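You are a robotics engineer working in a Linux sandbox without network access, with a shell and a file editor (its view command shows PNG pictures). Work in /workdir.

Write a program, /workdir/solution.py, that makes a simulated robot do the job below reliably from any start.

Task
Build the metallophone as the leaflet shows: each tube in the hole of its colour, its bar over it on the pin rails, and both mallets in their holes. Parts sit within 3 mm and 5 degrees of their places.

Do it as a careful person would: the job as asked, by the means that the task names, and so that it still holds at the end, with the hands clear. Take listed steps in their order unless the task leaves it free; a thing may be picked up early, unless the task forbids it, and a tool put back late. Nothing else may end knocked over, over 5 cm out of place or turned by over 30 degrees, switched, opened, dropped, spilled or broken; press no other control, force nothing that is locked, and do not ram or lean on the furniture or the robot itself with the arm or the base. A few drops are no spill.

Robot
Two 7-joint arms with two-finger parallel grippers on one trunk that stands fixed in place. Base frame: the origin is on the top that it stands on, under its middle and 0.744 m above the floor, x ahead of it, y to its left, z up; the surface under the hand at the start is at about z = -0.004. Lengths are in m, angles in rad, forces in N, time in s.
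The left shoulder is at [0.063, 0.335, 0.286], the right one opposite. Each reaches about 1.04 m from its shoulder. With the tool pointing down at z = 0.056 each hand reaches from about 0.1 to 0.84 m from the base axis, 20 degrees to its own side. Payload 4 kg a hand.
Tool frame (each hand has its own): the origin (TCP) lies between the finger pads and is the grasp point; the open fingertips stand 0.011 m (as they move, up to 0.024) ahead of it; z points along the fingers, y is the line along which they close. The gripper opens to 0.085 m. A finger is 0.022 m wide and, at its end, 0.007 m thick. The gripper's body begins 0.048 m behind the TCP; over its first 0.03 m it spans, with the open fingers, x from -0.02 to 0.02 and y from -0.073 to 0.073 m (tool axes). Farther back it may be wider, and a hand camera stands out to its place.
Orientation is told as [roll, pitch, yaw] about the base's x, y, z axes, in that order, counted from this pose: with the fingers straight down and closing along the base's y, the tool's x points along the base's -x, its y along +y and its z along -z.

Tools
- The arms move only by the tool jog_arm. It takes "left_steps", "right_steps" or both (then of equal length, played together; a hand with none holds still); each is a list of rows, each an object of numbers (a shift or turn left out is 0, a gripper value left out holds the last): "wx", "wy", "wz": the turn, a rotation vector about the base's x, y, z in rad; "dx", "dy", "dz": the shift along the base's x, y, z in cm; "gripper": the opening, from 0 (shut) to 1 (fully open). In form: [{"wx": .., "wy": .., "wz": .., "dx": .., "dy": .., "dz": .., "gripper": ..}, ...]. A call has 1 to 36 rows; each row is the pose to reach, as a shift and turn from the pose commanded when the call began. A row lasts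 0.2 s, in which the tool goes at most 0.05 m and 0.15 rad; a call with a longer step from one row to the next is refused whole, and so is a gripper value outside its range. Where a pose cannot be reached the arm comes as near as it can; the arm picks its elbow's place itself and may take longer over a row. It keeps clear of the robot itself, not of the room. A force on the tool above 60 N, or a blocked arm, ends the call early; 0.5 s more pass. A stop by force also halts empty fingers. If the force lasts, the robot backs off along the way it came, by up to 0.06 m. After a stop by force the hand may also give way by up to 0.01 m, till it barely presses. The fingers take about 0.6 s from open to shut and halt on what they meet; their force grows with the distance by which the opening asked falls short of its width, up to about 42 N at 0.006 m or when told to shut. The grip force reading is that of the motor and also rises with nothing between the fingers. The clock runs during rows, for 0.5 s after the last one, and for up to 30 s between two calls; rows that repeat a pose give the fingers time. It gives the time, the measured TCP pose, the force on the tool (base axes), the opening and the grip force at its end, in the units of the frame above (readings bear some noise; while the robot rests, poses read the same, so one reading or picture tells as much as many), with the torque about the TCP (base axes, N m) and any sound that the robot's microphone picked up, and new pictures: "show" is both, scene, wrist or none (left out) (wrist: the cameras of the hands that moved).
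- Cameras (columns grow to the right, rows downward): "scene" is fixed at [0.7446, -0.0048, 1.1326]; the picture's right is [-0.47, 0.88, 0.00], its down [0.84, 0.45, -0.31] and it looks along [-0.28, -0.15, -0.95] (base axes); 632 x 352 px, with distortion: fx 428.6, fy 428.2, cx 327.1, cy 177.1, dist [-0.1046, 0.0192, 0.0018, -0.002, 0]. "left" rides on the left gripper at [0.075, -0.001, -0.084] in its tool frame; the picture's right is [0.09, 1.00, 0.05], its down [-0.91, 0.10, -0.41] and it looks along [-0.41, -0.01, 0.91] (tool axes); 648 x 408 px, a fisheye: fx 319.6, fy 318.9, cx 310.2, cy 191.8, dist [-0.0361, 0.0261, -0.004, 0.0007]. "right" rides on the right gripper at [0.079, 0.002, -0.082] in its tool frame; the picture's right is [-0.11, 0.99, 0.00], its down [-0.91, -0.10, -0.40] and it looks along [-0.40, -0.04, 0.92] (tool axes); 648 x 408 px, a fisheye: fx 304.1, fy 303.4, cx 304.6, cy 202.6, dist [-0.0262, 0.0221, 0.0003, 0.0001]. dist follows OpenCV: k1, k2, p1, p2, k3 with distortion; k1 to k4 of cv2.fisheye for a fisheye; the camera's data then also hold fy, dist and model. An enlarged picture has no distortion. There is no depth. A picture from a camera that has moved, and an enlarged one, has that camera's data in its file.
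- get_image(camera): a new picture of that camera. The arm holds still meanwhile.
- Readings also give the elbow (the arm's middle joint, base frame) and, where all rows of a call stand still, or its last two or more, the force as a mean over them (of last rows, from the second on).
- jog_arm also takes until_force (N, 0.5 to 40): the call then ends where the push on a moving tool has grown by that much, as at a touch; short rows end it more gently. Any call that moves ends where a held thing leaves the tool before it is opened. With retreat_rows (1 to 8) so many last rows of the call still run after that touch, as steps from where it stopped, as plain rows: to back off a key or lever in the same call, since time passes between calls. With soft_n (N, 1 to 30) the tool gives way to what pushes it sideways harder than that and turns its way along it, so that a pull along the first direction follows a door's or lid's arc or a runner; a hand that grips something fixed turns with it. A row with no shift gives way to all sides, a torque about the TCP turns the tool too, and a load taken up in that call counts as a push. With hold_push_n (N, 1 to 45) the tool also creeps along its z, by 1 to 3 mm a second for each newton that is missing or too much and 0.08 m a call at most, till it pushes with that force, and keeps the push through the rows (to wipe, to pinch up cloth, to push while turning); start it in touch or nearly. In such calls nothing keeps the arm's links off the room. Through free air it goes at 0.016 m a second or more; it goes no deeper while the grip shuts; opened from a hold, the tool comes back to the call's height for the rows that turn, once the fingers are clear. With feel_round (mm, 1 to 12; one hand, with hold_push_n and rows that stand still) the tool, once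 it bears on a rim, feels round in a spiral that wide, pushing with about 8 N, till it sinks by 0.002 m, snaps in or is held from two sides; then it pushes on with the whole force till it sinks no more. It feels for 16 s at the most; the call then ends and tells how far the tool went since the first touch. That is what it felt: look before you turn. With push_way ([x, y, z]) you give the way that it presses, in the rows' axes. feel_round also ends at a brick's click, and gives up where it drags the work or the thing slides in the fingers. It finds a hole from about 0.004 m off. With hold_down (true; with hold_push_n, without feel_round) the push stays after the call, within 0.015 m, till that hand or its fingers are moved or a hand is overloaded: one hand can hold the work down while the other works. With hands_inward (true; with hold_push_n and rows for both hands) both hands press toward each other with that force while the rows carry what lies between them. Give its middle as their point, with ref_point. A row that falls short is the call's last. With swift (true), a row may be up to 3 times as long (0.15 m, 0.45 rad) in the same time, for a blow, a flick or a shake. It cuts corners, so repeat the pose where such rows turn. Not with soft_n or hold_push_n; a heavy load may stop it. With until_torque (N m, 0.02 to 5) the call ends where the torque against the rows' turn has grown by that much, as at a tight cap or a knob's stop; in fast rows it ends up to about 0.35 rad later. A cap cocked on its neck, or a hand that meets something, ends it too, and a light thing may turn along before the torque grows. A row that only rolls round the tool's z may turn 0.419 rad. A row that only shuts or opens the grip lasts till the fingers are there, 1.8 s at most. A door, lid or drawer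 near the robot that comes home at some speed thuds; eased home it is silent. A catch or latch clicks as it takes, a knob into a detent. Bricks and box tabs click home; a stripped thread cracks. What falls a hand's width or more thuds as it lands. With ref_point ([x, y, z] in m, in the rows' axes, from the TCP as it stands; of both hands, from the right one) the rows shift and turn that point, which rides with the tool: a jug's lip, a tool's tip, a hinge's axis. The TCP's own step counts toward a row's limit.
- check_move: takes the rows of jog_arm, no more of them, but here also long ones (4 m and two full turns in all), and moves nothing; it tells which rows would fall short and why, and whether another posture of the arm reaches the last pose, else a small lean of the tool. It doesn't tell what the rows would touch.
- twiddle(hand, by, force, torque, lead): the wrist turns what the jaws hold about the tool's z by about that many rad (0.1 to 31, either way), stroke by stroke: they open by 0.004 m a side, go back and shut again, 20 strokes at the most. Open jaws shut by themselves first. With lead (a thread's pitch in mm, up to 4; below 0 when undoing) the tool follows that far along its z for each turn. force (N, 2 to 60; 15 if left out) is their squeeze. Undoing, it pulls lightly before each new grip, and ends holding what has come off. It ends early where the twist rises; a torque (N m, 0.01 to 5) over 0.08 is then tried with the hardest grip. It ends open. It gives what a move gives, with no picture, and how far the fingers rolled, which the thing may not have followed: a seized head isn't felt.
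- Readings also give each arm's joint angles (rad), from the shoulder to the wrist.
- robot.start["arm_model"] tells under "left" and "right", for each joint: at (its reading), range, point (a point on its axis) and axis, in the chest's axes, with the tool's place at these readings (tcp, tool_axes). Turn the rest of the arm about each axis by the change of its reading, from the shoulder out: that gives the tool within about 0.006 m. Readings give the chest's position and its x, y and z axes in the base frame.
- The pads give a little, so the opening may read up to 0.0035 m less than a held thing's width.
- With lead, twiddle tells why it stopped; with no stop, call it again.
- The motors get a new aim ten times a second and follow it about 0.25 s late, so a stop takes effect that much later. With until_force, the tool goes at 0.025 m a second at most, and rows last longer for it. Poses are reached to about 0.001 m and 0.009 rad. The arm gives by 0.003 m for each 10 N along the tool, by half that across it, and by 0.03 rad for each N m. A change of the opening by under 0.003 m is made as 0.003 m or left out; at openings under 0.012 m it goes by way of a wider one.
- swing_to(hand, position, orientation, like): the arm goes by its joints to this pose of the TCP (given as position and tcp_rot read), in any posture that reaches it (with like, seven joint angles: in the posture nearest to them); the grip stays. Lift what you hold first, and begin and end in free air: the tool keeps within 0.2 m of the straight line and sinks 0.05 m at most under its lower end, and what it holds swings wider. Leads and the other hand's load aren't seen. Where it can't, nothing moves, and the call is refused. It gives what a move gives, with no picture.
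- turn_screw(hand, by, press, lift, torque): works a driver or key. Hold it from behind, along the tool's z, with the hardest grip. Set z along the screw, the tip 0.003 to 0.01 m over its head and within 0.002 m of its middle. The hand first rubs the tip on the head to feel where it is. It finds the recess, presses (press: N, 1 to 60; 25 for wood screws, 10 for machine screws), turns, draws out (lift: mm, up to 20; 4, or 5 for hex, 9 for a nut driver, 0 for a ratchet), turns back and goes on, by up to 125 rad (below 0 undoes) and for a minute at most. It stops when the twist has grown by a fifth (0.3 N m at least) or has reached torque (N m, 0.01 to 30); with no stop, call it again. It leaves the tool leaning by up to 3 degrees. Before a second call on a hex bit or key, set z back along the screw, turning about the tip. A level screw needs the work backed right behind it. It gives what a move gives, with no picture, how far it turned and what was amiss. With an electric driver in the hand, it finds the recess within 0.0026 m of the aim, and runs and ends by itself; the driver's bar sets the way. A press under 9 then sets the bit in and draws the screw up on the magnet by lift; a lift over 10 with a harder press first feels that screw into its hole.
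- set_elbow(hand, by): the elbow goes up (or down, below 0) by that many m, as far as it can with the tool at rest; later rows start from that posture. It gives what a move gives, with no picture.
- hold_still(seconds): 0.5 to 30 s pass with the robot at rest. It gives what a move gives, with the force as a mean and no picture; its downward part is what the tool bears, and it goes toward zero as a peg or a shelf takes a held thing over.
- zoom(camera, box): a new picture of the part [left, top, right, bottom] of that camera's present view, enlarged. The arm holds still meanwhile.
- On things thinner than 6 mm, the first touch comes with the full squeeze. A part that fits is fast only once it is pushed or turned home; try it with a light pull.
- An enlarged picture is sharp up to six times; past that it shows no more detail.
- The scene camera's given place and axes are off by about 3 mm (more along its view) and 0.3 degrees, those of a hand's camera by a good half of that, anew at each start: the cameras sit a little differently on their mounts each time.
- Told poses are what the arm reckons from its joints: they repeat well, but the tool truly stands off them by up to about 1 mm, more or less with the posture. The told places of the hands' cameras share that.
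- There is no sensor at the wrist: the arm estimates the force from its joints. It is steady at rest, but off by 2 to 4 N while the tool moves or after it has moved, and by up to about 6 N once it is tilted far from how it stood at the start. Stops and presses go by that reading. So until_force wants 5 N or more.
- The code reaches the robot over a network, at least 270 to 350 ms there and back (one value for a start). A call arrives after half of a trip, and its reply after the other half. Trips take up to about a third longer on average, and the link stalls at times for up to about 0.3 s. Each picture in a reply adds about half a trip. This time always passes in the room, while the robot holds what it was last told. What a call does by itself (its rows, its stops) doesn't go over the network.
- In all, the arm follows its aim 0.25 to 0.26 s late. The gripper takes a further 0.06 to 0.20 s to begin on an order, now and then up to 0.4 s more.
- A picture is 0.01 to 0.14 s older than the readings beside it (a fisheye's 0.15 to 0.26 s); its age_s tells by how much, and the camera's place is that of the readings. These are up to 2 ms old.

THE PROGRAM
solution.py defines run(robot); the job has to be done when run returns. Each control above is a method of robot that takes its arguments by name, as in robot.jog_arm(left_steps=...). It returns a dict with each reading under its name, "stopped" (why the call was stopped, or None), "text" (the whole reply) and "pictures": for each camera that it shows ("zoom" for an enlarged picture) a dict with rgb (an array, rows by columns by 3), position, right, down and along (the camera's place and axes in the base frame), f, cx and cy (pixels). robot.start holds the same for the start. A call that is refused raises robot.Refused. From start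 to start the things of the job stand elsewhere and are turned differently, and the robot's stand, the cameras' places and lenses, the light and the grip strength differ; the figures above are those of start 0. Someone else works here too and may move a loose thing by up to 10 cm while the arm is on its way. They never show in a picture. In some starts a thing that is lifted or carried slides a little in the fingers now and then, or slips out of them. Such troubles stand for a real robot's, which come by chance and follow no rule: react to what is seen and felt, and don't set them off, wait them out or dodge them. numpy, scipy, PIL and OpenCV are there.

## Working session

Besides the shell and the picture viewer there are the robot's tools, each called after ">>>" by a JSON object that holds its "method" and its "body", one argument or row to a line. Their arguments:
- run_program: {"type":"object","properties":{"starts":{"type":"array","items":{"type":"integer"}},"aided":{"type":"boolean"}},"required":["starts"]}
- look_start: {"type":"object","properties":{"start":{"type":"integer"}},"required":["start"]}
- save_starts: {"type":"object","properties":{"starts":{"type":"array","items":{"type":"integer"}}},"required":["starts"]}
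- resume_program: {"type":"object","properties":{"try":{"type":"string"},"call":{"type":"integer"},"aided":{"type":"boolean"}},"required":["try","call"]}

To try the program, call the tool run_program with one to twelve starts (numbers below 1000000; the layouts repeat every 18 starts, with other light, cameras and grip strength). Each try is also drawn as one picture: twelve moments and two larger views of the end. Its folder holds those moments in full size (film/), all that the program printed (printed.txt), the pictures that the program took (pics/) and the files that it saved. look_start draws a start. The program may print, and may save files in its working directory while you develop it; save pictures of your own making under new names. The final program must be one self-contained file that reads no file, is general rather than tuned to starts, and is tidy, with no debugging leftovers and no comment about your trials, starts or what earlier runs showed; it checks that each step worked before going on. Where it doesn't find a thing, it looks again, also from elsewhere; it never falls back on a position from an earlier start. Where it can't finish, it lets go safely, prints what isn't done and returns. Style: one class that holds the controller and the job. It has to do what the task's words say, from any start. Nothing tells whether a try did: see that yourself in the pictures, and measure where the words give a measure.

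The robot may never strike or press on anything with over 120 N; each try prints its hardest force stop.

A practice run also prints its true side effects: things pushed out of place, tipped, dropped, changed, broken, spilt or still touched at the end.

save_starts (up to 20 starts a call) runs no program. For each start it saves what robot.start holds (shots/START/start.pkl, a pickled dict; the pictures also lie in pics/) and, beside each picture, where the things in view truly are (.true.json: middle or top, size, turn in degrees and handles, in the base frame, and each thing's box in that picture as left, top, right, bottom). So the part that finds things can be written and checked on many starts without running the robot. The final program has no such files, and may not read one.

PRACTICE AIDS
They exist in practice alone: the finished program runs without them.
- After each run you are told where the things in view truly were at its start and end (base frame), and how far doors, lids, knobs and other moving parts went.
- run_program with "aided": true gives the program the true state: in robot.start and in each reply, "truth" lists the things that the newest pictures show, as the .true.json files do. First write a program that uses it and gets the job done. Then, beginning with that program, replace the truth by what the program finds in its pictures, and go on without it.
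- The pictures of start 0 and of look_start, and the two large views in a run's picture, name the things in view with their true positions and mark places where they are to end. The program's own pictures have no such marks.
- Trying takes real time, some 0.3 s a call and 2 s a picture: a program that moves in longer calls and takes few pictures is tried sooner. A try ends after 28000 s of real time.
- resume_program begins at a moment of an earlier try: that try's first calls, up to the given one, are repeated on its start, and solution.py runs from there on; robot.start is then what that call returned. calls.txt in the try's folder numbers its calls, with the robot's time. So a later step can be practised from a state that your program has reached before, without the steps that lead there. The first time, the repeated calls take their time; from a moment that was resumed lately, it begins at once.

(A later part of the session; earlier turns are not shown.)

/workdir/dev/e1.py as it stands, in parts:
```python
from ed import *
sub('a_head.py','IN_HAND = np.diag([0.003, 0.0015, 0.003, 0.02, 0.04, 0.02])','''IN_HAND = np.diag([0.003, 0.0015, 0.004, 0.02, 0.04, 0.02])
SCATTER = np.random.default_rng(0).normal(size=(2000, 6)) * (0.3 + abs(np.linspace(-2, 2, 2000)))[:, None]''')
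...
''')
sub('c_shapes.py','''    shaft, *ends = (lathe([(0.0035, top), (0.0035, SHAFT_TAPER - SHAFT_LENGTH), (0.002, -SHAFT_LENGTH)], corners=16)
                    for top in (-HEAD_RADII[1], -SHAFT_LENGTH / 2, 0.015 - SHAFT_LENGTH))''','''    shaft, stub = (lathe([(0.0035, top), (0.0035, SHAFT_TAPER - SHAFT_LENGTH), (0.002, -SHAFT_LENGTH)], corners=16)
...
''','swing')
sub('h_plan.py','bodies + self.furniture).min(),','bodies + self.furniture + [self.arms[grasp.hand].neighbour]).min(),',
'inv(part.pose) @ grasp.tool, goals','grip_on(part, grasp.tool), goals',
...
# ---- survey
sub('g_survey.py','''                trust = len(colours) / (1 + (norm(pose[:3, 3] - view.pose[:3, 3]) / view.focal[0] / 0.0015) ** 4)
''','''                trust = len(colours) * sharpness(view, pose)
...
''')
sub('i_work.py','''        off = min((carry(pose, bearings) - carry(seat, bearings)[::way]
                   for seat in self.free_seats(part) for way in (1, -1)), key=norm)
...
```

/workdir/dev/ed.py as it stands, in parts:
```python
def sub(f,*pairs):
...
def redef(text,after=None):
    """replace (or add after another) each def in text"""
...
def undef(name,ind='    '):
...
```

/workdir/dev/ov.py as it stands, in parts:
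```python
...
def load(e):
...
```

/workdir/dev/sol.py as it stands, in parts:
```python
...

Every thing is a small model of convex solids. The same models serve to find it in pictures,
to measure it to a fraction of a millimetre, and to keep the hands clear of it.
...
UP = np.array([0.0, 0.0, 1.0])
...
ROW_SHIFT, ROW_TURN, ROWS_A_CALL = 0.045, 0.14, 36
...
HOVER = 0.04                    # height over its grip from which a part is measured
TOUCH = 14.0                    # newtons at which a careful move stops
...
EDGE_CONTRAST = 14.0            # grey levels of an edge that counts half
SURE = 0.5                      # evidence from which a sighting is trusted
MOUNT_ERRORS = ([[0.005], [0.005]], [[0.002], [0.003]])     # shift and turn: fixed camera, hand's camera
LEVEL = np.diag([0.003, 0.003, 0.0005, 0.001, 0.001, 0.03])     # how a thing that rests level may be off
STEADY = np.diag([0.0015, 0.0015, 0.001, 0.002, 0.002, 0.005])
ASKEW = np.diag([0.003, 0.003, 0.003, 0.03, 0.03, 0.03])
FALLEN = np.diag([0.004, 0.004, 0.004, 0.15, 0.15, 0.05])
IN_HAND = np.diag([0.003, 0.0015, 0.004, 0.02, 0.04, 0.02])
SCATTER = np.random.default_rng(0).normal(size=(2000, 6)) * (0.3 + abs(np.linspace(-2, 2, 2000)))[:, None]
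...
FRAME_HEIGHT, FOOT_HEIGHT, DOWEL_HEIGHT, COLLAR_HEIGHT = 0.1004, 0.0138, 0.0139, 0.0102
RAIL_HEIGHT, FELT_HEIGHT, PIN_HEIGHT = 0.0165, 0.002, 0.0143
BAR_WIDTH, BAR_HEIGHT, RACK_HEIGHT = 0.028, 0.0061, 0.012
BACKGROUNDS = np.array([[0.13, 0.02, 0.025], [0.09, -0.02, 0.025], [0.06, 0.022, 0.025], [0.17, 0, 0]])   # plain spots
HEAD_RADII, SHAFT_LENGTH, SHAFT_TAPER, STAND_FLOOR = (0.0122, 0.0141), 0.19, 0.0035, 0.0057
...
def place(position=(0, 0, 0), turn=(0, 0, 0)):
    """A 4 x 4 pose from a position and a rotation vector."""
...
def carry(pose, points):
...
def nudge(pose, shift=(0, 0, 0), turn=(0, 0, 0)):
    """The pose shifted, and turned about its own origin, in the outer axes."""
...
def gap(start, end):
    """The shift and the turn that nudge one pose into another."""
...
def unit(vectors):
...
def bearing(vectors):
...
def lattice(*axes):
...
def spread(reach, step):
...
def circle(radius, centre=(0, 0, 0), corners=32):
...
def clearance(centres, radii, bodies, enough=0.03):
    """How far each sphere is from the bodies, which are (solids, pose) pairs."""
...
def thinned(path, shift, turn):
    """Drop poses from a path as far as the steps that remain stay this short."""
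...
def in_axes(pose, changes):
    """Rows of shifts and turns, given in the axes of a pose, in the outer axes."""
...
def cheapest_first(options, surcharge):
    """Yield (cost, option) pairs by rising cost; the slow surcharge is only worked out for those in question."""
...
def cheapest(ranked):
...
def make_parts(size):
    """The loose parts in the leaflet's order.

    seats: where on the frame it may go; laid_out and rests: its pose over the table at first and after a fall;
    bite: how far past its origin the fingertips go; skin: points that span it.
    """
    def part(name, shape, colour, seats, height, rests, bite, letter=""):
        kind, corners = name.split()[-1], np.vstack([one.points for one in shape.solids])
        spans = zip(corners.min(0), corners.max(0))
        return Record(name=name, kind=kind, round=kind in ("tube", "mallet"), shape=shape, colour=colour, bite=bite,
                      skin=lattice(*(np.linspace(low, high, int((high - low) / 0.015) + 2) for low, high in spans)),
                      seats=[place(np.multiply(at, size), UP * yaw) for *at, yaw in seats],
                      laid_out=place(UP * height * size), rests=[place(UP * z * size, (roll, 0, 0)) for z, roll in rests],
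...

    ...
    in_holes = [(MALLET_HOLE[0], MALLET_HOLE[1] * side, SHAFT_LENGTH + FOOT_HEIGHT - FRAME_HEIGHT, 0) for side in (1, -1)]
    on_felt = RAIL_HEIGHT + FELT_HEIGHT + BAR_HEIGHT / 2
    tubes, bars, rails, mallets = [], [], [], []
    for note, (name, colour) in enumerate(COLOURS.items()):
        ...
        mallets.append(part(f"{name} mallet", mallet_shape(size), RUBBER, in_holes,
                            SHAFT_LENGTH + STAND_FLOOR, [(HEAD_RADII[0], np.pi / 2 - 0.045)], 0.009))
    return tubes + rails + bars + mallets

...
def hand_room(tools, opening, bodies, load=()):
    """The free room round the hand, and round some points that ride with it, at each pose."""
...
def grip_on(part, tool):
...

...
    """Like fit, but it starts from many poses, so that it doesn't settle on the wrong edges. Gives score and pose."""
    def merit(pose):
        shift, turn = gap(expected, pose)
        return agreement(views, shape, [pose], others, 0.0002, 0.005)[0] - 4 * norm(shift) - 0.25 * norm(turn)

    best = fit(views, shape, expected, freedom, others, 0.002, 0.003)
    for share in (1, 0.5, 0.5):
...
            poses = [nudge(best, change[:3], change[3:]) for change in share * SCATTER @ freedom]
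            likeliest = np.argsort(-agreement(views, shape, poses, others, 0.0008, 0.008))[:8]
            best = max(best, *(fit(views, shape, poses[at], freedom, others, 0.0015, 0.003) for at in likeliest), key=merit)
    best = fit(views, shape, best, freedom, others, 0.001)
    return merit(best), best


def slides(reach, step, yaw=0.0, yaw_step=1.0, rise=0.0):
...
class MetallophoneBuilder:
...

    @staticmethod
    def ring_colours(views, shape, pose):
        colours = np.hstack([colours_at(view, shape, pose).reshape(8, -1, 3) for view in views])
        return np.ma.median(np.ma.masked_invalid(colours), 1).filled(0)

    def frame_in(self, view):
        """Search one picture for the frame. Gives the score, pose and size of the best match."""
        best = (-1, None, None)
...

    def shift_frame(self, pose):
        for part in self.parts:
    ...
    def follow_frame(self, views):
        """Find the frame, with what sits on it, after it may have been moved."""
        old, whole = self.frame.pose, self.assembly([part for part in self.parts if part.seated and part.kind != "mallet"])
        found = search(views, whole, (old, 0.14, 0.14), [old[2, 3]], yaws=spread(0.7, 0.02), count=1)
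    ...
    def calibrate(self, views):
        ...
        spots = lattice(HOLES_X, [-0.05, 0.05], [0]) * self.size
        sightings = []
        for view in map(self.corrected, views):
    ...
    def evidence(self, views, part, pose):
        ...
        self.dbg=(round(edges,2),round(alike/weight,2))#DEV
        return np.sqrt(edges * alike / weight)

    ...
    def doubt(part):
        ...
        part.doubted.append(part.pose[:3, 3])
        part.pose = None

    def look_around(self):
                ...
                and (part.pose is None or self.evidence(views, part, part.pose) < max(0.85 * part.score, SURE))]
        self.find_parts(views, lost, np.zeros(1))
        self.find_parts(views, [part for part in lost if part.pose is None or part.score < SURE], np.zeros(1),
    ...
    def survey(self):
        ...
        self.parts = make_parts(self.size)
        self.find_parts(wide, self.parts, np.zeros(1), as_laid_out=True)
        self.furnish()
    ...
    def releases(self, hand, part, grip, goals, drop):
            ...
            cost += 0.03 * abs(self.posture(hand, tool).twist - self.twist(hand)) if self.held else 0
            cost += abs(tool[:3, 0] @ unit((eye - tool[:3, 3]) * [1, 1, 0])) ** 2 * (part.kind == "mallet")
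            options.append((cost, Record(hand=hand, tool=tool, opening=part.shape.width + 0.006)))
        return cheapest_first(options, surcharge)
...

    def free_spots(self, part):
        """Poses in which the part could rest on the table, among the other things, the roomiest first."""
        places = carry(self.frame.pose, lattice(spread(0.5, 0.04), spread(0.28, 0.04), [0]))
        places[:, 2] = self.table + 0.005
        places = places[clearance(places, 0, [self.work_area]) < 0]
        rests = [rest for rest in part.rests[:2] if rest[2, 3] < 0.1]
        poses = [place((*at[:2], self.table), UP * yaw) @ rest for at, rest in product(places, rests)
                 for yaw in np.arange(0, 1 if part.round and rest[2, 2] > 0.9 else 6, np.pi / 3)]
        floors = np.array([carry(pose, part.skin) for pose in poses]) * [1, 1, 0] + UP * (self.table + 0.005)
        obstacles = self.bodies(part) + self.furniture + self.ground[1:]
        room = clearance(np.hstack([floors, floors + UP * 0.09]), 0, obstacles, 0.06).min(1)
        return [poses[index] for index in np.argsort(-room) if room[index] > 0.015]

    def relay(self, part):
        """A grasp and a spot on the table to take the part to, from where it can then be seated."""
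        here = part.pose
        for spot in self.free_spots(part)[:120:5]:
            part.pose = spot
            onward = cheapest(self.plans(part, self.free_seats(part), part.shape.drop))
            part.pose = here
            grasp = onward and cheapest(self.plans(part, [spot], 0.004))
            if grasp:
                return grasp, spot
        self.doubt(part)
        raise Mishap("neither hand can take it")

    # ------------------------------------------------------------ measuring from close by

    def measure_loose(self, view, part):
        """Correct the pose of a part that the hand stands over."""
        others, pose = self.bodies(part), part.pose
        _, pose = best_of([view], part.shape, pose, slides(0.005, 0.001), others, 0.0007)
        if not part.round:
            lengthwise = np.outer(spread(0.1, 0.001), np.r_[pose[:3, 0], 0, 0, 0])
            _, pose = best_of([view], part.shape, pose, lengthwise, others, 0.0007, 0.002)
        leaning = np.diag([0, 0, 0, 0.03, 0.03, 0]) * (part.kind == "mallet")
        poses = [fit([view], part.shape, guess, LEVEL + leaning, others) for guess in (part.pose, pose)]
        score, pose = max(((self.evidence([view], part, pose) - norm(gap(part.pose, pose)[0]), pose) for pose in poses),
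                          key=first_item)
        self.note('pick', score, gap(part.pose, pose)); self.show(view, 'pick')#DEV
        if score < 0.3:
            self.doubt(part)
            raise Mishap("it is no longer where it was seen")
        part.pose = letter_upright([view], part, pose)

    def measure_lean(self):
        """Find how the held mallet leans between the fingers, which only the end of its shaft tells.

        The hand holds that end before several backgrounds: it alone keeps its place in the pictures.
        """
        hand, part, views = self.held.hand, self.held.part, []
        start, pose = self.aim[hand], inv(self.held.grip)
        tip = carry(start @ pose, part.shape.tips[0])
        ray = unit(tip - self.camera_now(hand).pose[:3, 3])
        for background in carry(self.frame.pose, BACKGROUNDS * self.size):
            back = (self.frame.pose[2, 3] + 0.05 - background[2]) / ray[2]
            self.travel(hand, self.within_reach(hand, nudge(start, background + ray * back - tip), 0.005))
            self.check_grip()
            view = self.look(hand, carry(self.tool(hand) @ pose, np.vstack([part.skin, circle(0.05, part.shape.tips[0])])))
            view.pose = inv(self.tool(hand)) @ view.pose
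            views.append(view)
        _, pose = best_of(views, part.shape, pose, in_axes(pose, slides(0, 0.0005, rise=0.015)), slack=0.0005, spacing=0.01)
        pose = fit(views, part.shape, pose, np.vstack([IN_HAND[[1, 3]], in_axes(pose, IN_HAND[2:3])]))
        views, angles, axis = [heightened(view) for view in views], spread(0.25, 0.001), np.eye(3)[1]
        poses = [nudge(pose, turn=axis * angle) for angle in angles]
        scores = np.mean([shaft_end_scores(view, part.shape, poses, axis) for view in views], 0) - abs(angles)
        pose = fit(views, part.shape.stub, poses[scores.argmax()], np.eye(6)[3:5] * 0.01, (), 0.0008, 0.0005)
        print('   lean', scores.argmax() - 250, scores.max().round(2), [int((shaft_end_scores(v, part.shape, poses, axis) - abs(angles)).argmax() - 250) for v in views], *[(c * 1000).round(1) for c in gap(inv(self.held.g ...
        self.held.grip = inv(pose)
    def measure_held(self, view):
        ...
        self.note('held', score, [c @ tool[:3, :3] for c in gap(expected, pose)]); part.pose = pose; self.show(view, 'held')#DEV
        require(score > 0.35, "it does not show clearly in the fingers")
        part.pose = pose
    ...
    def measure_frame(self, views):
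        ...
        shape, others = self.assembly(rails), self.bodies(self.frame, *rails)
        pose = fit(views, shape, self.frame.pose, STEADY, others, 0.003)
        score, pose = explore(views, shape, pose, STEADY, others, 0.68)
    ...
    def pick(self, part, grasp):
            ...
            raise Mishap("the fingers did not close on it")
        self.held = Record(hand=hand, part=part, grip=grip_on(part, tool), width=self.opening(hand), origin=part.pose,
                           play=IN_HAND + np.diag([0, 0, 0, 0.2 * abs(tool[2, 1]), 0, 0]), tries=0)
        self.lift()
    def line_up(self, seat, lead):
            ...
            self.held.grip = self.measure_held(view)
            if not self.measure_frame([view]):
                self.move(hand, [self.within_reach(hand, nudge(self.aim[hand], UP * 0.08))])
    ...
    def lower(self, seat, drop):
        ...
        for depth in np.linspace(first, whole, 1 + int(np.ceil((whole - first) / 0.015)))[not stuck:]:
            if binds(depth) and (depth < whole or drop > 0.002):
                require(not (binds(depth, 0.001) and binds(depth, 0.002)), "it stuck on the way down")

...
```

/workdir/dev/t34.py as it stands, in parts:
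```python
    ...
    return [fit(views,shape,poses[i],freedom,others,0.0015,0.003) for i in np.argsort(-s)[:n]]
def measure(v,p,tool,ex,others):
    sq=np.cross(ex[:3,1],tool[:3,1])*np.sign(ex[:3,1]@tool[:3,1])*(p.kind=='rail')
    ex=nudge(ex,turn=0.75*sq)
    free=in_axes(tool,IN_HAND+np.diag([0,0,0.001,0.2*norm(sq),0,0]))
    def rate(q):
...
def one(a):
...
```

View /workdir/v/s.png

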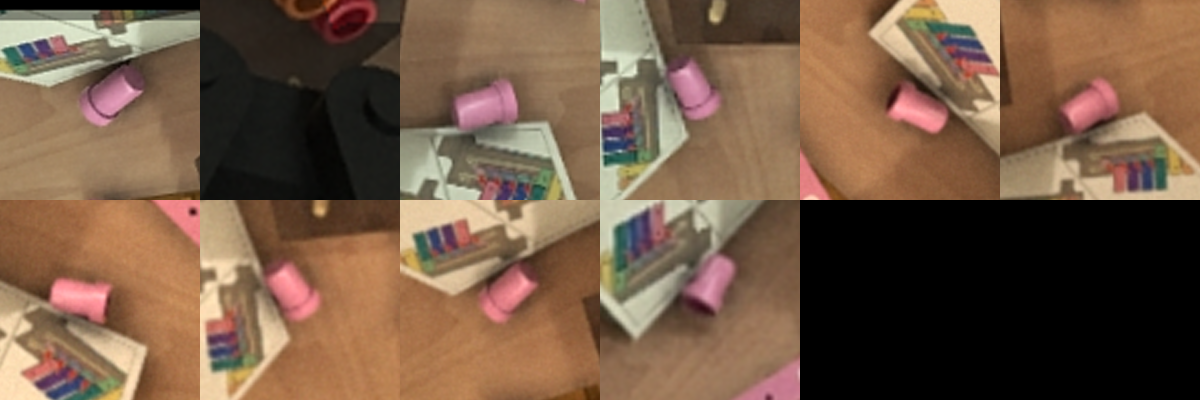

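```bash
cd /workdir/dev && cat > e2.py <<'EOF'
from ed import *
sub('a_head.py','FALLEN = np.diag([0.004, 0.004, 0.004, 0.15, 0.15, 0.05])\n','','SURE = 0.5 ','SURE = 0.45')
sub('c_shapes.py','''        spans = zip(corners.min(0), corners.max(0))
''','''        spans = zip(corners.min(0), corners.max(0))
        levers = np.array([norm(np.delete(corners, axis, 1), axis=1).max() for axis in range(3)])
''','''                      letter=letter, pose=None, score=0.0, seated=False, seat=None, searches=0, doubted=[])''',
'''                      unrest=np.diag([0.005] * 3 + list(np.minimum(0.008 / levers, 0.2))), letter=letter,
                      pose=None, score=0.0, seated=False, seat=None, disturbed=False, last_seen=None, doubted=[], searches=0)''',
'skin: points that span it.','skin: points that span it;\n    unrest: how far off the first guess of a fallen part may be.',
'''SHAFT_LENGTH + STAND_FLOOR, [(HEAD_RADII[0], np.pi / 2 - 0.045)], 0.009))''','''in_stand, [(in_stand, 0), (HEAD_RADII[0], np.pi / 2 - 0.045)], 0.009))''',
'    on_felt = RAIL_HEIGHT + FELT_HEIGHT + BAR_HEIGHT / 2\n','    on_felt, in_stand = RAIL_HEIGHT + FELT_HEIGHT + BAR_HEIGHT / 2, SHAFT_LENGTH + STAND_FLOOR\n')
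redef('''
def explore(views, shape, expected, freedom, others=(), enough=0.8):
    """Like fit, but it starts from many poses, so that it doesn't settle on the wrong edges. Gives score and pose."""
    def merit(pose):
        unlikeliness = norm(np.concatenate(gap(expected, pose)) @ np.linalg.pinv(freedom))
        return agreement(views, shape, [pose], others, 0.0002, 0.005)[0] - 0.012 * unlikeliness

    best = fit(views, shape, expected, freedom, others, 0.002, 0.003)
    for share, slack in ((1, 0.3 * abs(freedom[:, :3]).max()), (0.5, 0.0008), (0.4, 0.0006)):
        if merit(best) < enough:
            poses = [nudge(best, change[:3], change[3:]) for change in share * SCATTER @ freedom]
            likeliest = np.argsort(-agreement(views, shape, poses, others, slack, 0.008))[:2 + 6 // len(views)]
            best = max(best, *(fit(views, shape, poses[at], freedom, others, 0.0015, 0.003) for at in likeliest), key=merit)
    best = fit(views, shape, best, freedom, others, 0.001)
    return merit(best), best
''')
for n in ('sightings','find_parts'): undef(n)
sub('g_survey.py','np.sqrt(edges * alike / weight)','np.cbrt(edges ** 2 * alike / weight)',
'self.find_parts(wide, self.parts, np.zeros(1), as_laid_out=True)','self.find_parts(wide)',
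'''    @staticmethod
    def doubt(part):
        """The part is not as it was thought to be, and has to be looked for."""
        part.doubted.append(part.pose[:3, 3])
        part.pose = None

''','',
'old, whole = self.frame.pose, self','old, whole = self.level_frame(), self')
redef('''
    def level_frame(self):
        """The frame's pose without the small errors of height and tilt that the last picture left in it."""
        return place((*self.frame.pose[:2, 3], self.table + FRAME_HEIGHT * self.size), UP * bearing(self.frame.pose[:3, 0]))
''','shift_frame')
redef('''
    def sightings(self, views, part, rest, area, floors=(0,), count=4):
        """Poses, well apart, at which the part may rest in an area, on the table or so high over it."""
        attitude, upright = nudge(rest, -rest[:3, 3]), rest[2, 2] > 0.9
        radius = norm(carry(attitude, part.skin)[:, :2], axis=1).max()
        yaws = [0] if part.round and upright else np.arange(0, np.pi * (2 - upright), 0.005 / radius)
        kept = []
        for _, pose in search(views, part.shape, area, np.add(floors, self.table + rest[2, 3]), part.colour,
                              attitude, yaws, self.bodies(part), count):
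            if all(norm(gap(pose, other)[0][:2]) > 0.015 for other in kept):
                kept.append(pose)
        return kept[:count]

    def find_parts(self, views):
        """Share out what the pictures show among the laid-out parts, so that no two claim the same thing."""
        found, spots, claims = [], [], {}
        for row, part in enumerate(self.parts):
            for pose in self.sightings(views, part, part.laid_out, (self.frame.pose, 0.65, 0.35)):
                pose = fit(views, part.shape, pose, LEVEL, self.bodies(), 0.003, 0.002)
                found.append((self.evidence(views, part, pose), row, letter_upright(views, part, pose)))
        for score, row, pose in sorted(found, key=lambda one: -one[0]):
            core = carry(pose, self.parts[row].skin * 0.6)
            if score > 0.3 and clearance(core, 0, self.bodies()).min() > 0:
                same = [spot for spot, body in enumerate(spots) if clearance(core, 0, [body]).min() < 0]
                claims.setdefault((row, same[0] if same else len(spots)), (score, pose))
                spots += [] if same else [(self.parts[row].shape.solids, pose)]
        scores = np.zeros((len(self.parts), len(spots)))
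        for cell, (score, _) in claims.items():
            scores[cell] = score
        self.scores=scores#DEV
        for cell in zip(*linear_sum_assignment(-scores ** 3)):
            if cell in claims:
                self.parts[cell[0]].score, self.parts[cell[0]].pose = claims[cell]
        print('   found', [round(float(p.score),2) for p in self.parts])#DEV

    def settle(self, views, part, guess):
        """The evidence and the pose of a part that lies anyhow, about as guessed or turned end for end."""
        middle, others = carry(guess, part.skin).mean(0), self.bodies(part)
        sharpest = sorted(views, key=lambda view: -sharpness(view, guess) * len(outline(view, part.shape, guess, others, 0.01)[0]))
        guesses = [guess] + [place(middle, UP * np.pi) @ place(-middle) @ guess] * bool(guess[2, 2] < 0.7)
        poses = [explore(sharpest[:5], part.shape, one, in_axes(one, part.unrest), others)[1] for one in guesses]
        score, pose = max(((self.evidence(views, part, pose), pose) for pose in poses), key=first_item)
        return score * (clearance(carry(pose, part.skin * 0.4), 0, others) > 0).mean(), letter_upright(views, part, pose)

    def relocate(self, views, part):
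        """Search the pictures for a part that fell or was moved: first near its last place, at later tries all over."""
        frame, near = self.level_frame(), part.last_seen is not None and part.searches < 2
        table = (place((*part.last_seen[:2], 0)), 0.3, 0.3) if near else (frame, 0.8, 0.45)
        best = (0.3, part.pose)
        for area, floors, count in ((table, [0], 3), (table, [0.006, 0.012, 0.018, 0.025], 3),
                                    ((frame, 0.2, 0.1), FRAME_HEIGHT * self.size + np.arange(0, 0.04, 0.008), 2)):
            for rest in part.rests if best[0] < SURE + 0.1 else ():
                for guess in self.sightings(views, part, rest, area, floors, count):
                    score, pose = self.settle(views, part, guess)
                    doubts = sum(norm(pose[:3, 3] - spot) < 0.008 for spot in part.doubted)
                    print('   maybe %.2f' % score, [float(x) for x in self.dbg], doubts, pose[:3, 3].round(3), pose[2, 2].round(2))#DEV
                    best = max(best, (score * 0.8 ** doubts, pose), key=first_item)
        part.score, part.pose = best
        print('   found', part.name, round(part.score, 2), None if part.pose is None else (part.pose[:3, 3], part.pose[2, :3]))#DEV

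    def look_around(self):
        """Look the whole table over again, and find what has been moved or is lost."""
        views, _ = self.fly_over()
        self.keep('around', views)#DEV
        self.follow_frame(views)
        for part in sorted((part for part in self.parts if not part.seated), key=lambda part: part.pose is None):
            if part.pose is not None:
                if self.evidence(views, part, part.pose) > 0.85 * part.score:
                    continue
                part.last_seen = part.pose[:3, 3]
                score, pose = self.settle(views, part, part.pose)
                self.note('moved? ' + part.name, score, gap(part.pose, pose))#DEV
                if score > SURE:
                    part.score, part.pose, part.disturbed = score, pose, True
                    continue
            part.disturbed = True
            self.relocate(views, part)

    def close_ups(self, parts):
        """Enlarged pictures of some parts from three sides."""
        spots = np.vstack([carry(part.pose, part.skin) for part in parts])
        middle, views = spots.mean(0), []
        hand = self.hands_near(middle)[0]
        for twist in np.array([2.0, 0.0, -2.0]) * np.sign(self.twist(hand)):
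            self.look_down_on(hand, middle, twist)
            views.append(self.look(hand, np.vstack([spots, circle(0.08, middle)])))
        return views

    def examine(self, part):
        """Make sure from close by what a disturbed part is and how it lies."""
        views = self.close_ups([part])
        self.keep('examine ' + part.name, views); old = part.pose#DEV
        score, part.pose = self.settle(views, part, part.pose)
        self.note('examine', score, gap(old, part.pose)); self.show(views[-1], 'examine')#DEV
        self.confirm(part, score > SURE, "what was taken for it is something else")

    def confirm(self, part, condition, trouble):
        """Unless the condition holds, the part is not as it was thought to be, and has to be looked for."""
        if not condition:
            part.last_seen, part.pose = part.pose[:3, 3], None
            part.doubted.append(part.last_seen)
            raise Mishap(trouble)
''','evidence')
redef('''
    def free_spots(self, part):
        """Poses in which the part could rest on the table, among the other things, the roomiest first."""
        places = carry(self.frame.pose, lattice(spread(0.5, 0.04), spread(0.28, 0.04), [0]))
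        places[:, 2] = self.table + 0.005
        places = places[clearance(places, 0, [self.work_area]) < 0]
        yaws = [0] if part.kind == "tube" else bearing(self.frame.pose[:3, 0]) + np.arange(8) * np.pi / 4
        poses = [place((*at[:2], self.table), UP * yaw) @ part.rests[part.kind == "mallet"] for at, yaw in product(places, yaws)]
        floors = np.array([carry(pose, part.skin) for pose in poses]) * [1, 1, 0] + UP * (self.table + 0.005)
        obstacles = self.bodies(part) + self.furniture + self.ground[1:]
        room = clearance(np.hstack([floors, floors + UP * 0.09]), 0, obstacles, 0.08).min(1)
        return [poses[index] for index in np.argsort(-room) if room[index] > 0.015]

    def handy_spots(self, part):
        """Some free spots on the table from which the part could be seated."""
        here, spots, every = part.pose, [], self.free_spots(part)
        for spot in every[::len(every) // 60 + 1]:
            part.pose = spot
            if len(spots) < 8 and self.effort(part, patience=150) < np.inf:
                spots.append(spot)
        part.pose = here
        return spots

    def plans(self, part, goals, drop, patience=None):
        """Grasps that serve both to take the part and to put it at one of the goals, cheapest first.

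        With patience, only so many of the easiest grasps are looked into.
        """
        def surcharge(grasp):
            if hand_room([grasp.tool], grasp.opening, self.ground)[0] < 0.0008:
                return np.inf
            cost = self.crowding(grasp, part, self.bodies(part))
            if cost < np.inf:
                ways = self.releases(grasp.hand, part, grip_on(part, grasp.tool), goals, drop)
                more, grasp.release = next(ways, (np.inf, None))
                cost += more
            return cost

        return cheapest_first(sorted(self.grasps(part), key=first_item)[:patience], surcharge)

    def seatings(self, part, patience=None):
        """Plans to seat the part with one grasp. A fallen tube has none: the fingers would hold it too loosely."""
        if part.seated or part.pose is None or part.kind == "tube" and part.pose[2, 2] < 0.9:
            return iter(())
        return self.plans(part, self.free_seats(part), part.shape.drop, patience)

    def effort(self, part, patience=None):
        return next((cost for cost, _ in self.seatings(part, patience)), np.inf)
''','free_spots')
undef('relay')
sub('h_plan.py','''            cost += abs(tool[:3, 0] @ unit((eye - tool[:3, 3]) * [1, 1, 0])) ** 2 * (part.kind == "mallet")
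''','''            cost += 2 * max(tool[:3, 2] @ unit((tool[:3, 3] - eye) * [1, 1, 0]), 0) * (part.kind == "mallet")
''')
redef('''
    def measure_loose(self, view, part):
        """Correct the pose of a part that the hand stands over."""
        others, pose = self.bodies(part), part.pose
        _, pose = best_of([view], part.shape, pose, slides(0.005, 0.001), others, 0.0007)
        if not part.round:
            lengthwise = np.outer(spread(0.1, 0.001), np.r_[pose[:3, 0], 0, 0, 0])
            _, pose = best_of([view], part.shape, pose, lengthwise, others, 0.0007, 0.002)
        freedom = ASKEW / 2 if part.disturbed else LEVEL + np.diag([0, 0, 0, 0.03, 0.03, 0]) * (part.kind == "mallet")
        poses = [explore([view], part.shape, guess, freedom, others, 0.6)[1] for guess in (part.pose, pose)]
        score, pose = max(((self.evidence([view], part, pose) - norm(gap(part.pose, pose)[0]), pose) for pose in poses),
                          key=first_item)
        self.note('pick', score, gap(part.pose, pose)); self.show(view, 'pick')#DEV
        self.confirm(part, score > 0.35, "it is no longer where it was seen")
        part.pose = letter_upright([view], part, pose)

    def measure_lean(self):
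        """Find how the held mallet leans between the fingers, which only the end of its shaft tells.

        The hand holds that end before several backgrounds: it alone keeps its place by the tool.
        Where the mallet's head hides it from the hand's camera, the fixed camera looks.
        """
        hand, part, views = self.held.hand, self.held.part, []
        start, pose = self.aim[hand], inv(self.held.grip)
        camera = self.held.camera = hand if pose[2, 2] < -0.9 else "scene"
        tip = carry(start @ pose, part.shape.tips[0])
        ray = unit(tip - self.camera_now(camera).pose[:3, 3])
        for background in carry(self.frame.pose, BACKGROUNDS * self.size):
            back = (self.frame.pose[2, 3] + 0.05 - background[2]) / ray[2]
            self.travel(hand, self.within_reach(hand, nudge(start, background + ray * back - tip), 0.005))
            self.check_grip()
            view = self.look(camera, carry(self.tool(hand) @ pose, np.vstack([part.skin, circle(0.05, part.shape.tips[0])])))
            view.pose = inv(self.tool(hand)) @ view.pose
            views.append(view)
        across = unit(np.cross(ray @ start[:3, :3], pose[:3, 2]))
        slide, sway, nod = np.r_[pose[:3, 2], 0, 0, 0], np.r_[0, 0, 0, np.cross(across, pose[:3, 2])], np.r_[0, 0, 0, across]
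        for changes in (np.outer(spread(0.015 * (camera == hand), 0.0005), slide), np.outer(spread(0.1, 0.001), sway)):
            _, pose = best_of(views, part.shape, pose, changes, slack=0.0005, spacing=0.005)
        views, angles = [heightened(view) for view in views], spread(0.25, 0.001)
        poses = [nudge(pose, turn=across * angle) for angle in angles]
        scores = np.mean([shaft_end_scores(view, part.shape, poses, across) for view in views], 0) - abs(angles)
        pose = fit(views, part.shape.stub, poses[scores.argmax()], 0.01 * np.array([sway, nod]), (), 0.0008, 0.0005)
        print('   lean', camera, scores.argmax() - 250, scores.max().round(2), [int((shaft_end_scores(v, part.shape, poses, across) - abs(angles)).argmax() - 250) for v in views], *[(c * 1000).round(1) for c in gap(inv(self.held.grip), pose)], across.round(2)); part.pose = pose; [self.show(v, 'lean') for v in views]#DEV
        self.held.grip = inv(pose)

    def inspect(self, parts):
        """Look closely whether the parts sit in their places, and find out how those lie that don't."""
        views = self.close_ups(parts)
        if not self.measure_frame(views):
            self.look_around()
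        for part in parts:
            if not self.judge(views, part):
                self.keep('inspect ' + part.name, views)#DEV
                part.disturbed, part.last_seen = True, part.pose[:3, 3]
                _, part.pose = self.settle(views, part, part.pose)
                self.show(views[-1], 'inspect')#DEV
                if not self.judge(views, part) and part.score < SURE:
                    part.pose = None

    def check_grip(self):
        hand, part = self.held.hand, self.held.part
        if self.opening(hand) < self.held.width / 2:
            part.last_seen, part.pose, self.held = self.tool(hand)[:3, 3], None, None
            part.searches = 0
            raise Mishap("it slipped out of the fingers")

    def lift(self):
        """Draw the held part straight up till it is clear of holes, pins and its neighbours. Leave one that sticks."""
        hand, part = self.held.hand, self.held.part
        start, idle, rises = self.aim[hand], self.readings[hand + "_force"][2], np.arange(0.02, 0.14, 0.005)
        part.pose = start @ inv(self.held.grip)
        skin = carry(part.pose, part.skin) + rises[:, None, None] * UP
        room = clearance(skin, 0, self.bodies(part) + self.furniture, 0.008).min(1)
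        top = nudge(start, UP * rises[np.argmax(room > room.max() - 0.001)])
        for _ in range(3):
            arrived = self.move(hand, [top], step=0.01, until_force=TOUCH / 2)
            self.check_grip()
            if self.readings[hand + "_force"][2] < min(idle, 0) - 5:
                self.move(hand, [start], until_force=TOUCH)
                self.let_go()
                raise Mishap("it is stuck")
            if arrived:
                break

    def put_down(self, goals):
        """Set the held part down at one of the poses on the table."""
        hand, part = self.held.hand, self.held.part
        release = cheapest(self.releases(hand, part, self.held.grip, goals, 0.004))
        require(release, "there is no place to set it down")
        self.approach(release, HOVER)
        self.move(hand, [nudge(release.tool, UP * release.drop)], step=0.003, until_force=TOUCH / 2)
        part.pose, part.disturbed = release.tool @ inv(self.held.grip), True
        self.let_go()

    def fetch(self, part):
        """Take the part so that it can be seated. If no such grasp is to be had, take it to lay it out better."""
        if part.pose is None:
            part.searches += 1
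            self.look_around()
            require(part.pose is not None, "it is nowhere to be seen")
        if part.disturbed:
            self.examine(part)
        grasp = cheapest(self.seatings(part))
        spots = [] if grasp else self.handy_spots(part)
        grasp = grasp or cheapest(self.plans(part, spots, 0.004))
        print(part.name, grasp and grasp.hand, self.readings['clock'], len(self.robot.log), len(spots))#DEV
        if spots or not grasp: self.keep('relay ' + part.name, [])#DEV
        self.confirm(part, grasp, "neither hand can take it")
        self.pick(part, grasp)
        self.held.spots = spots

    def install(self, part):
        """Work on one part till it sits in its place or the tries are used up. The hands end empty."""
        self.unreached = []
        for steps_left in reversed(range(30)):
            try:
                if not self.held:
                    if part.seated or steps_left < 5 or part.pose is None and part.searches >= 4:
                        return
                    self.fetch(part)
                elif self.held.spots:
                    spots, self.held.spots = self.held.spots, self.held.spots + self.free_spots(part)[:12]
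                    self.put_down(spots)
                elif self.held.tries >= (16 if part.kind == "mallet" else 6) or steps_left < 4:
                    self.held.spots = self.handy_spots(part) or self.free_spots(part)[:12]
                else:
                    self.deliver()
            except Mishap as mishap:
                print(f"{part.name}: {mishap}")
                print('  !! mishap at', len(self.robot.log))#DEV
        if self.held:
            self.move(self.held.hand, [nudge(self.aim[self.held.hand], -UP * 0.4)], step=0.005, until_force=TOUCH / 2)
            self.let_go()
            part.pose = None
''')
sub('i_work.py','fit(views, shape, self.frame.pose, STEADY, others, 0.003)','fit(views, shape, self.level_frame(), STEADY, others, 0.003)',
'''            part.pose = None
            raise Mishap("the fingers did not close on it")''','''            self.confirm(part, False, "the fingers did not close on it")''',
'''width=self.opening(hand), origin=part.pose,
''','''width=self.opening(hand), camera=hand,
''','0, 0]), tries=0)','0, 0]), tries=0, spots=[])',
'if not self.measure_frame([view]):','if not self.measure_frame([view if self.held.camera == hand else self.look_at_work("scene", part, seat)]):',
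'''            if binds(depth) and (depth < whole or drop > 0.002):
                require(not (binds(depth, 0.001) and binds(depth, 0.002)), "it stuck on the way down")''',
'''            if binds(depth) and (depth < whole or drop > 0.002) and binds(depth, 0.001) and binds(depth, 0.002):
                break''',
'''        require(score > 0.35, "it does not show clearly in the fingers")''','''        self.held.tries += 2 * (score < 0.35)
        require(score > 0.35, "it does not show clearly in the fingers")''')
EOF
python3 e2.py && cat >> rec.py <<'EOF'
def _keep(self, label, views):
    state = {k: v for k, v in vars(self).items() if k not in ('robot', 'cameras', 'readings')}
    cams = {n: (c.error, c.balance) for n, c in self.cameras.items()}
    vs = [(v.call, v.camera, v.pose, np.packbits(v.mask), v.balance) for v in views]
    _pickle.dump((label, state, cams, vs), open('keep_%04d_%s.pkl' % (len(self.robot.log), label.split()[0]), 'wb'))
MetallophoneBuilder.keep = _keep
EOF
cat > drop.py <<'EOF'
# ---- practice: let parts fall on purpose
_rng = np.random.default_rng(); _dropped = set(); _travel = MetallophoneBuilder.travel; _step = MetallophoneBuilder.take_step
def _dropping(self, hand, goal, opening=None, onward=()):
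    part = self.held and self.held.hand == hand and self.held.part
    if part and part.name not in _dropped and any(w in part.name for w in _DROP):
        _dropped.add(part.name)
        path = self.route(hand, self.aim[hand], self.twist(hand), goal, self.opening(hand), part, self.held.grip)
        if path:
            n = 3 + int(_rng.random() ** 2 * (len(path) - 3))
            self.move(hand, thinned(path[:n], ROW_SHIFT, ROW_TURN))
            print('  !! DROP', part.name, n, len(path), self.tool(hand)[:3, 3])
            self.set_fingers(hand, self.opening(hand) + 0.008); self.set_fingers(hand, 0)
            return False
    return _travel(self, hand, goal, opening, onward)
MetallophoneBuilder.travel = _dropping
MetallophoneBuilder.take_step = lambda self, parts: (_step(self, [p for p in parts if any(w in p.name for w in _DO)]) if any(w in p.name for w in _DO for p in parts) else 0) or True
EOF
cat > mk.sh <<'EOF'
#!/bin/bash
# mk.sh [final | drop "do,do" "drop,drop"]: put the sources together into solution.py
cd /workdir
if [ "$1" = final ]; then cat src/*.py | grep -v '#DEV' > solution.py
elif [ "$1" = drop ]; then (cat src/*.py dev/rec.py dev/drop.py; echo "_DO = '$2'.split(','); _DROP = '$3'.split(',')") > solution.py
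else cat src/*.py dev/rec.py > solution.py; fi
cat src/*.py > dev/sol.py
python3 -m py_compile solution.py && wc -l solution.py
EOF
cat > k.py <<'EOF'
# kept(run,start,call): builder and views as kept by the recorder
from ov import *
import time,io,contextlib
MetallophoneBuilder.show=MetallophoneBuilder.keep=lambda*a:0
MetallophoneBuilder.note=lambda s,w,sc,c:print('   %s %.2f'%(w,sc),(c[0]*1000).round(1),(c[1]*1000).round())
def kept(n,st,k,what='*'):
    run=rundir(n,st);f=min(f for f in glob.glob(f'{run}/keep_*_{what}.pkl') if int(f.split('keep_')[1][:4])>=k);k=int(f.split('keep_')[1][:4])
    label,state,cams,vs=pickle.load(open(f,'rb'));r=Replay(run);b=MetallophoneBuilder(Record(start=r.start,log=[]));arms=b.arms;vars(b).update(state);b.arms=arms
    for c,(e,bal) in cams.items(): b.cameras[c].error,b.cameras[c].balance=e,bal
    for e in r.log[:k]:
        if isinstance(e[2],dict): b.readings.update(e[2])
    for p,q in zip(b.parts,make_parts(b.size)):
        vars(p).update({a:v for a,v in vars(q).items() if a not in vars(p) or a not in('pose','score','seated','seat','disturbed','last_seen','doubted','searches')})
    views=[]
    for call,cam,pose,mask,bal in vs:
        v=make_view(list(r.reply(call)['pictures'].values())[0],cam);v.pose=pose;v.balance=bal;v.mask=np.unpackbits(mask)[:v.mask.size].reshape(v.mask.shape);views.append(v)
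    b.P={p.name:p for p in b.parts};b.label=label;b.call=k
    return b,views
def quiet(): return contextlib.redirect_stdout(io.StringIO())
EOF
./mk.sh; cat > t46.py <<'EOF'
from k import *
b=pickle.load(open('/tmp/s47.pkl','rb'))
for p,q in zip(b.parts,make_parts(b.size)): vars(p).update({a:v for a,v in vars(q).items() if a not in vars(p) or a=='rests'})
P={p.name:p for p in b.parts};p=P['pink tube'];p.last_seen=np.array([.4,-.166,.2]);p.searches=1
b.fly_over=lambda:(b.views,[]);t=time.time();b.look_around();print(time.time()-t)
sp=b.handy_spots(p);print(len(sp),time.time()-t);c,g=next(b.plans(p,sp,.004));print(c,g.hand,g.tool[:3,2],g.release.tool[:3,2:].T,time.time()-t)
EOF
python3 t46.py; python3 - <<'EOF'
s=open('/workdir/dev/t34.py').read()
a=s.index('rng0=');b=s.index('def one')
s=s[:a]+'''def measure(v,p,tool,ex,others):
    sq=np.cross(ex[:3,1],tool[:3,1])*np.sign(ex[:3,1]@tool[:3,1])*(p.kind=='rail')
    return explore([v],p.shape,nudge(ex,turn=0.8*sq),in_axes(tool,IN_HAND+np.diag([0,0,0,0.2*norm(sq),0,0])),others)
'''+s[b:]
open('/workdir/dev/t34.py','w').write(s.replace('>2.5','>5'))
EOF
python3 t34.py
```

```text
1809 solution.py
   !! follow 0.71 [-0.   0.1 -0.2] [-0. -0. -0.]
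   moved? pink bar 0.72 [ 2.4 -0.1  0.7] [ 21. 201. -44.]
   maybe 0.28 [0.3, 0.88] 0 [ 0.471 -0.269  0.011] 0.98
   maybe 0.04 [0.32, 0.04] 0 [ 0.226 -0.016  0.042] 1.0
   maybe 0.51 [0.43, 0.7] 0 [ 0.353 -0.278  0.014] 0.88
   maybe 0.41 [0.36, 0.84] 0 [ 0.467 -0.329  0.001] -0.33
   maybe 0.28 [0.18, 0.82] 0 [ 0.475 -0.216  0.006] -0.26
   maybe 0.00 [0.0, 0.69] 0 [ 0.357 -0.28   0.017] -0.01
   maybe 0.02 [0.37, 0.28] 0 [ 0.28  -0.24   0.054] 0.8
   maybe 0.25 [0.45, 0.23] 0 [ 0.23  -0.01   0.054] 0.9
   maybe 0.57 [0.39, 0.73] 0 [ 0.362 -0.303  0.01 ] 0.14
   maybe 0.33 [0.34, 0.82] 0 [ 0.465 -0.332  0.009] -0.2
   found pink tube 0.57 (array([ 0.3624, -0.3034,  0.0103]), array([-0.061 ,  0.9889,  0.1354]))
33.922394037246704
8 74.79068994522095
1.947949839052769 right [-0.3649  0.6176 -0.6967] [[-0.3276  0.4945 -0.8051]
 [ 0.2229  0.4072  0.0438]] 76.04036235809326
('rail', '_start2', 300) 0.69 7.1 [(0.69, 0.0), (0.68, 0.0), (0.69, 0.0), (0.67, 0.0)]
('rail', 'start28', 301) 0.59 1.4 [(0.58, 0.1), (0.56, 1.6), (0.45, 20.1), (0.57, 1.5)]
('rail', 'start29', 328) 0.67 29.5 [(0.65, 0.0), (0.67, 0.0), (0.65, 0.0), (0.65, 0.0)]
('rail', 'start31', 262) 0.57 20.4 [(0.54, 0.7), (0.57, 0.1), (0.55, 0.1), (0.55, 0.1)]
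tube 22 [0.81   0.8166 0.8409] [0.  0.  0.1] 0.07907389510761607
rail 28 [0.5696 0.6185 0.6976] [ 0.1   2.91 20.1 ] 1.0840563518660409
bar 21 [0.7344 0.8988 0.9335] [0. 0. 1.] 0.1272279421488444
```

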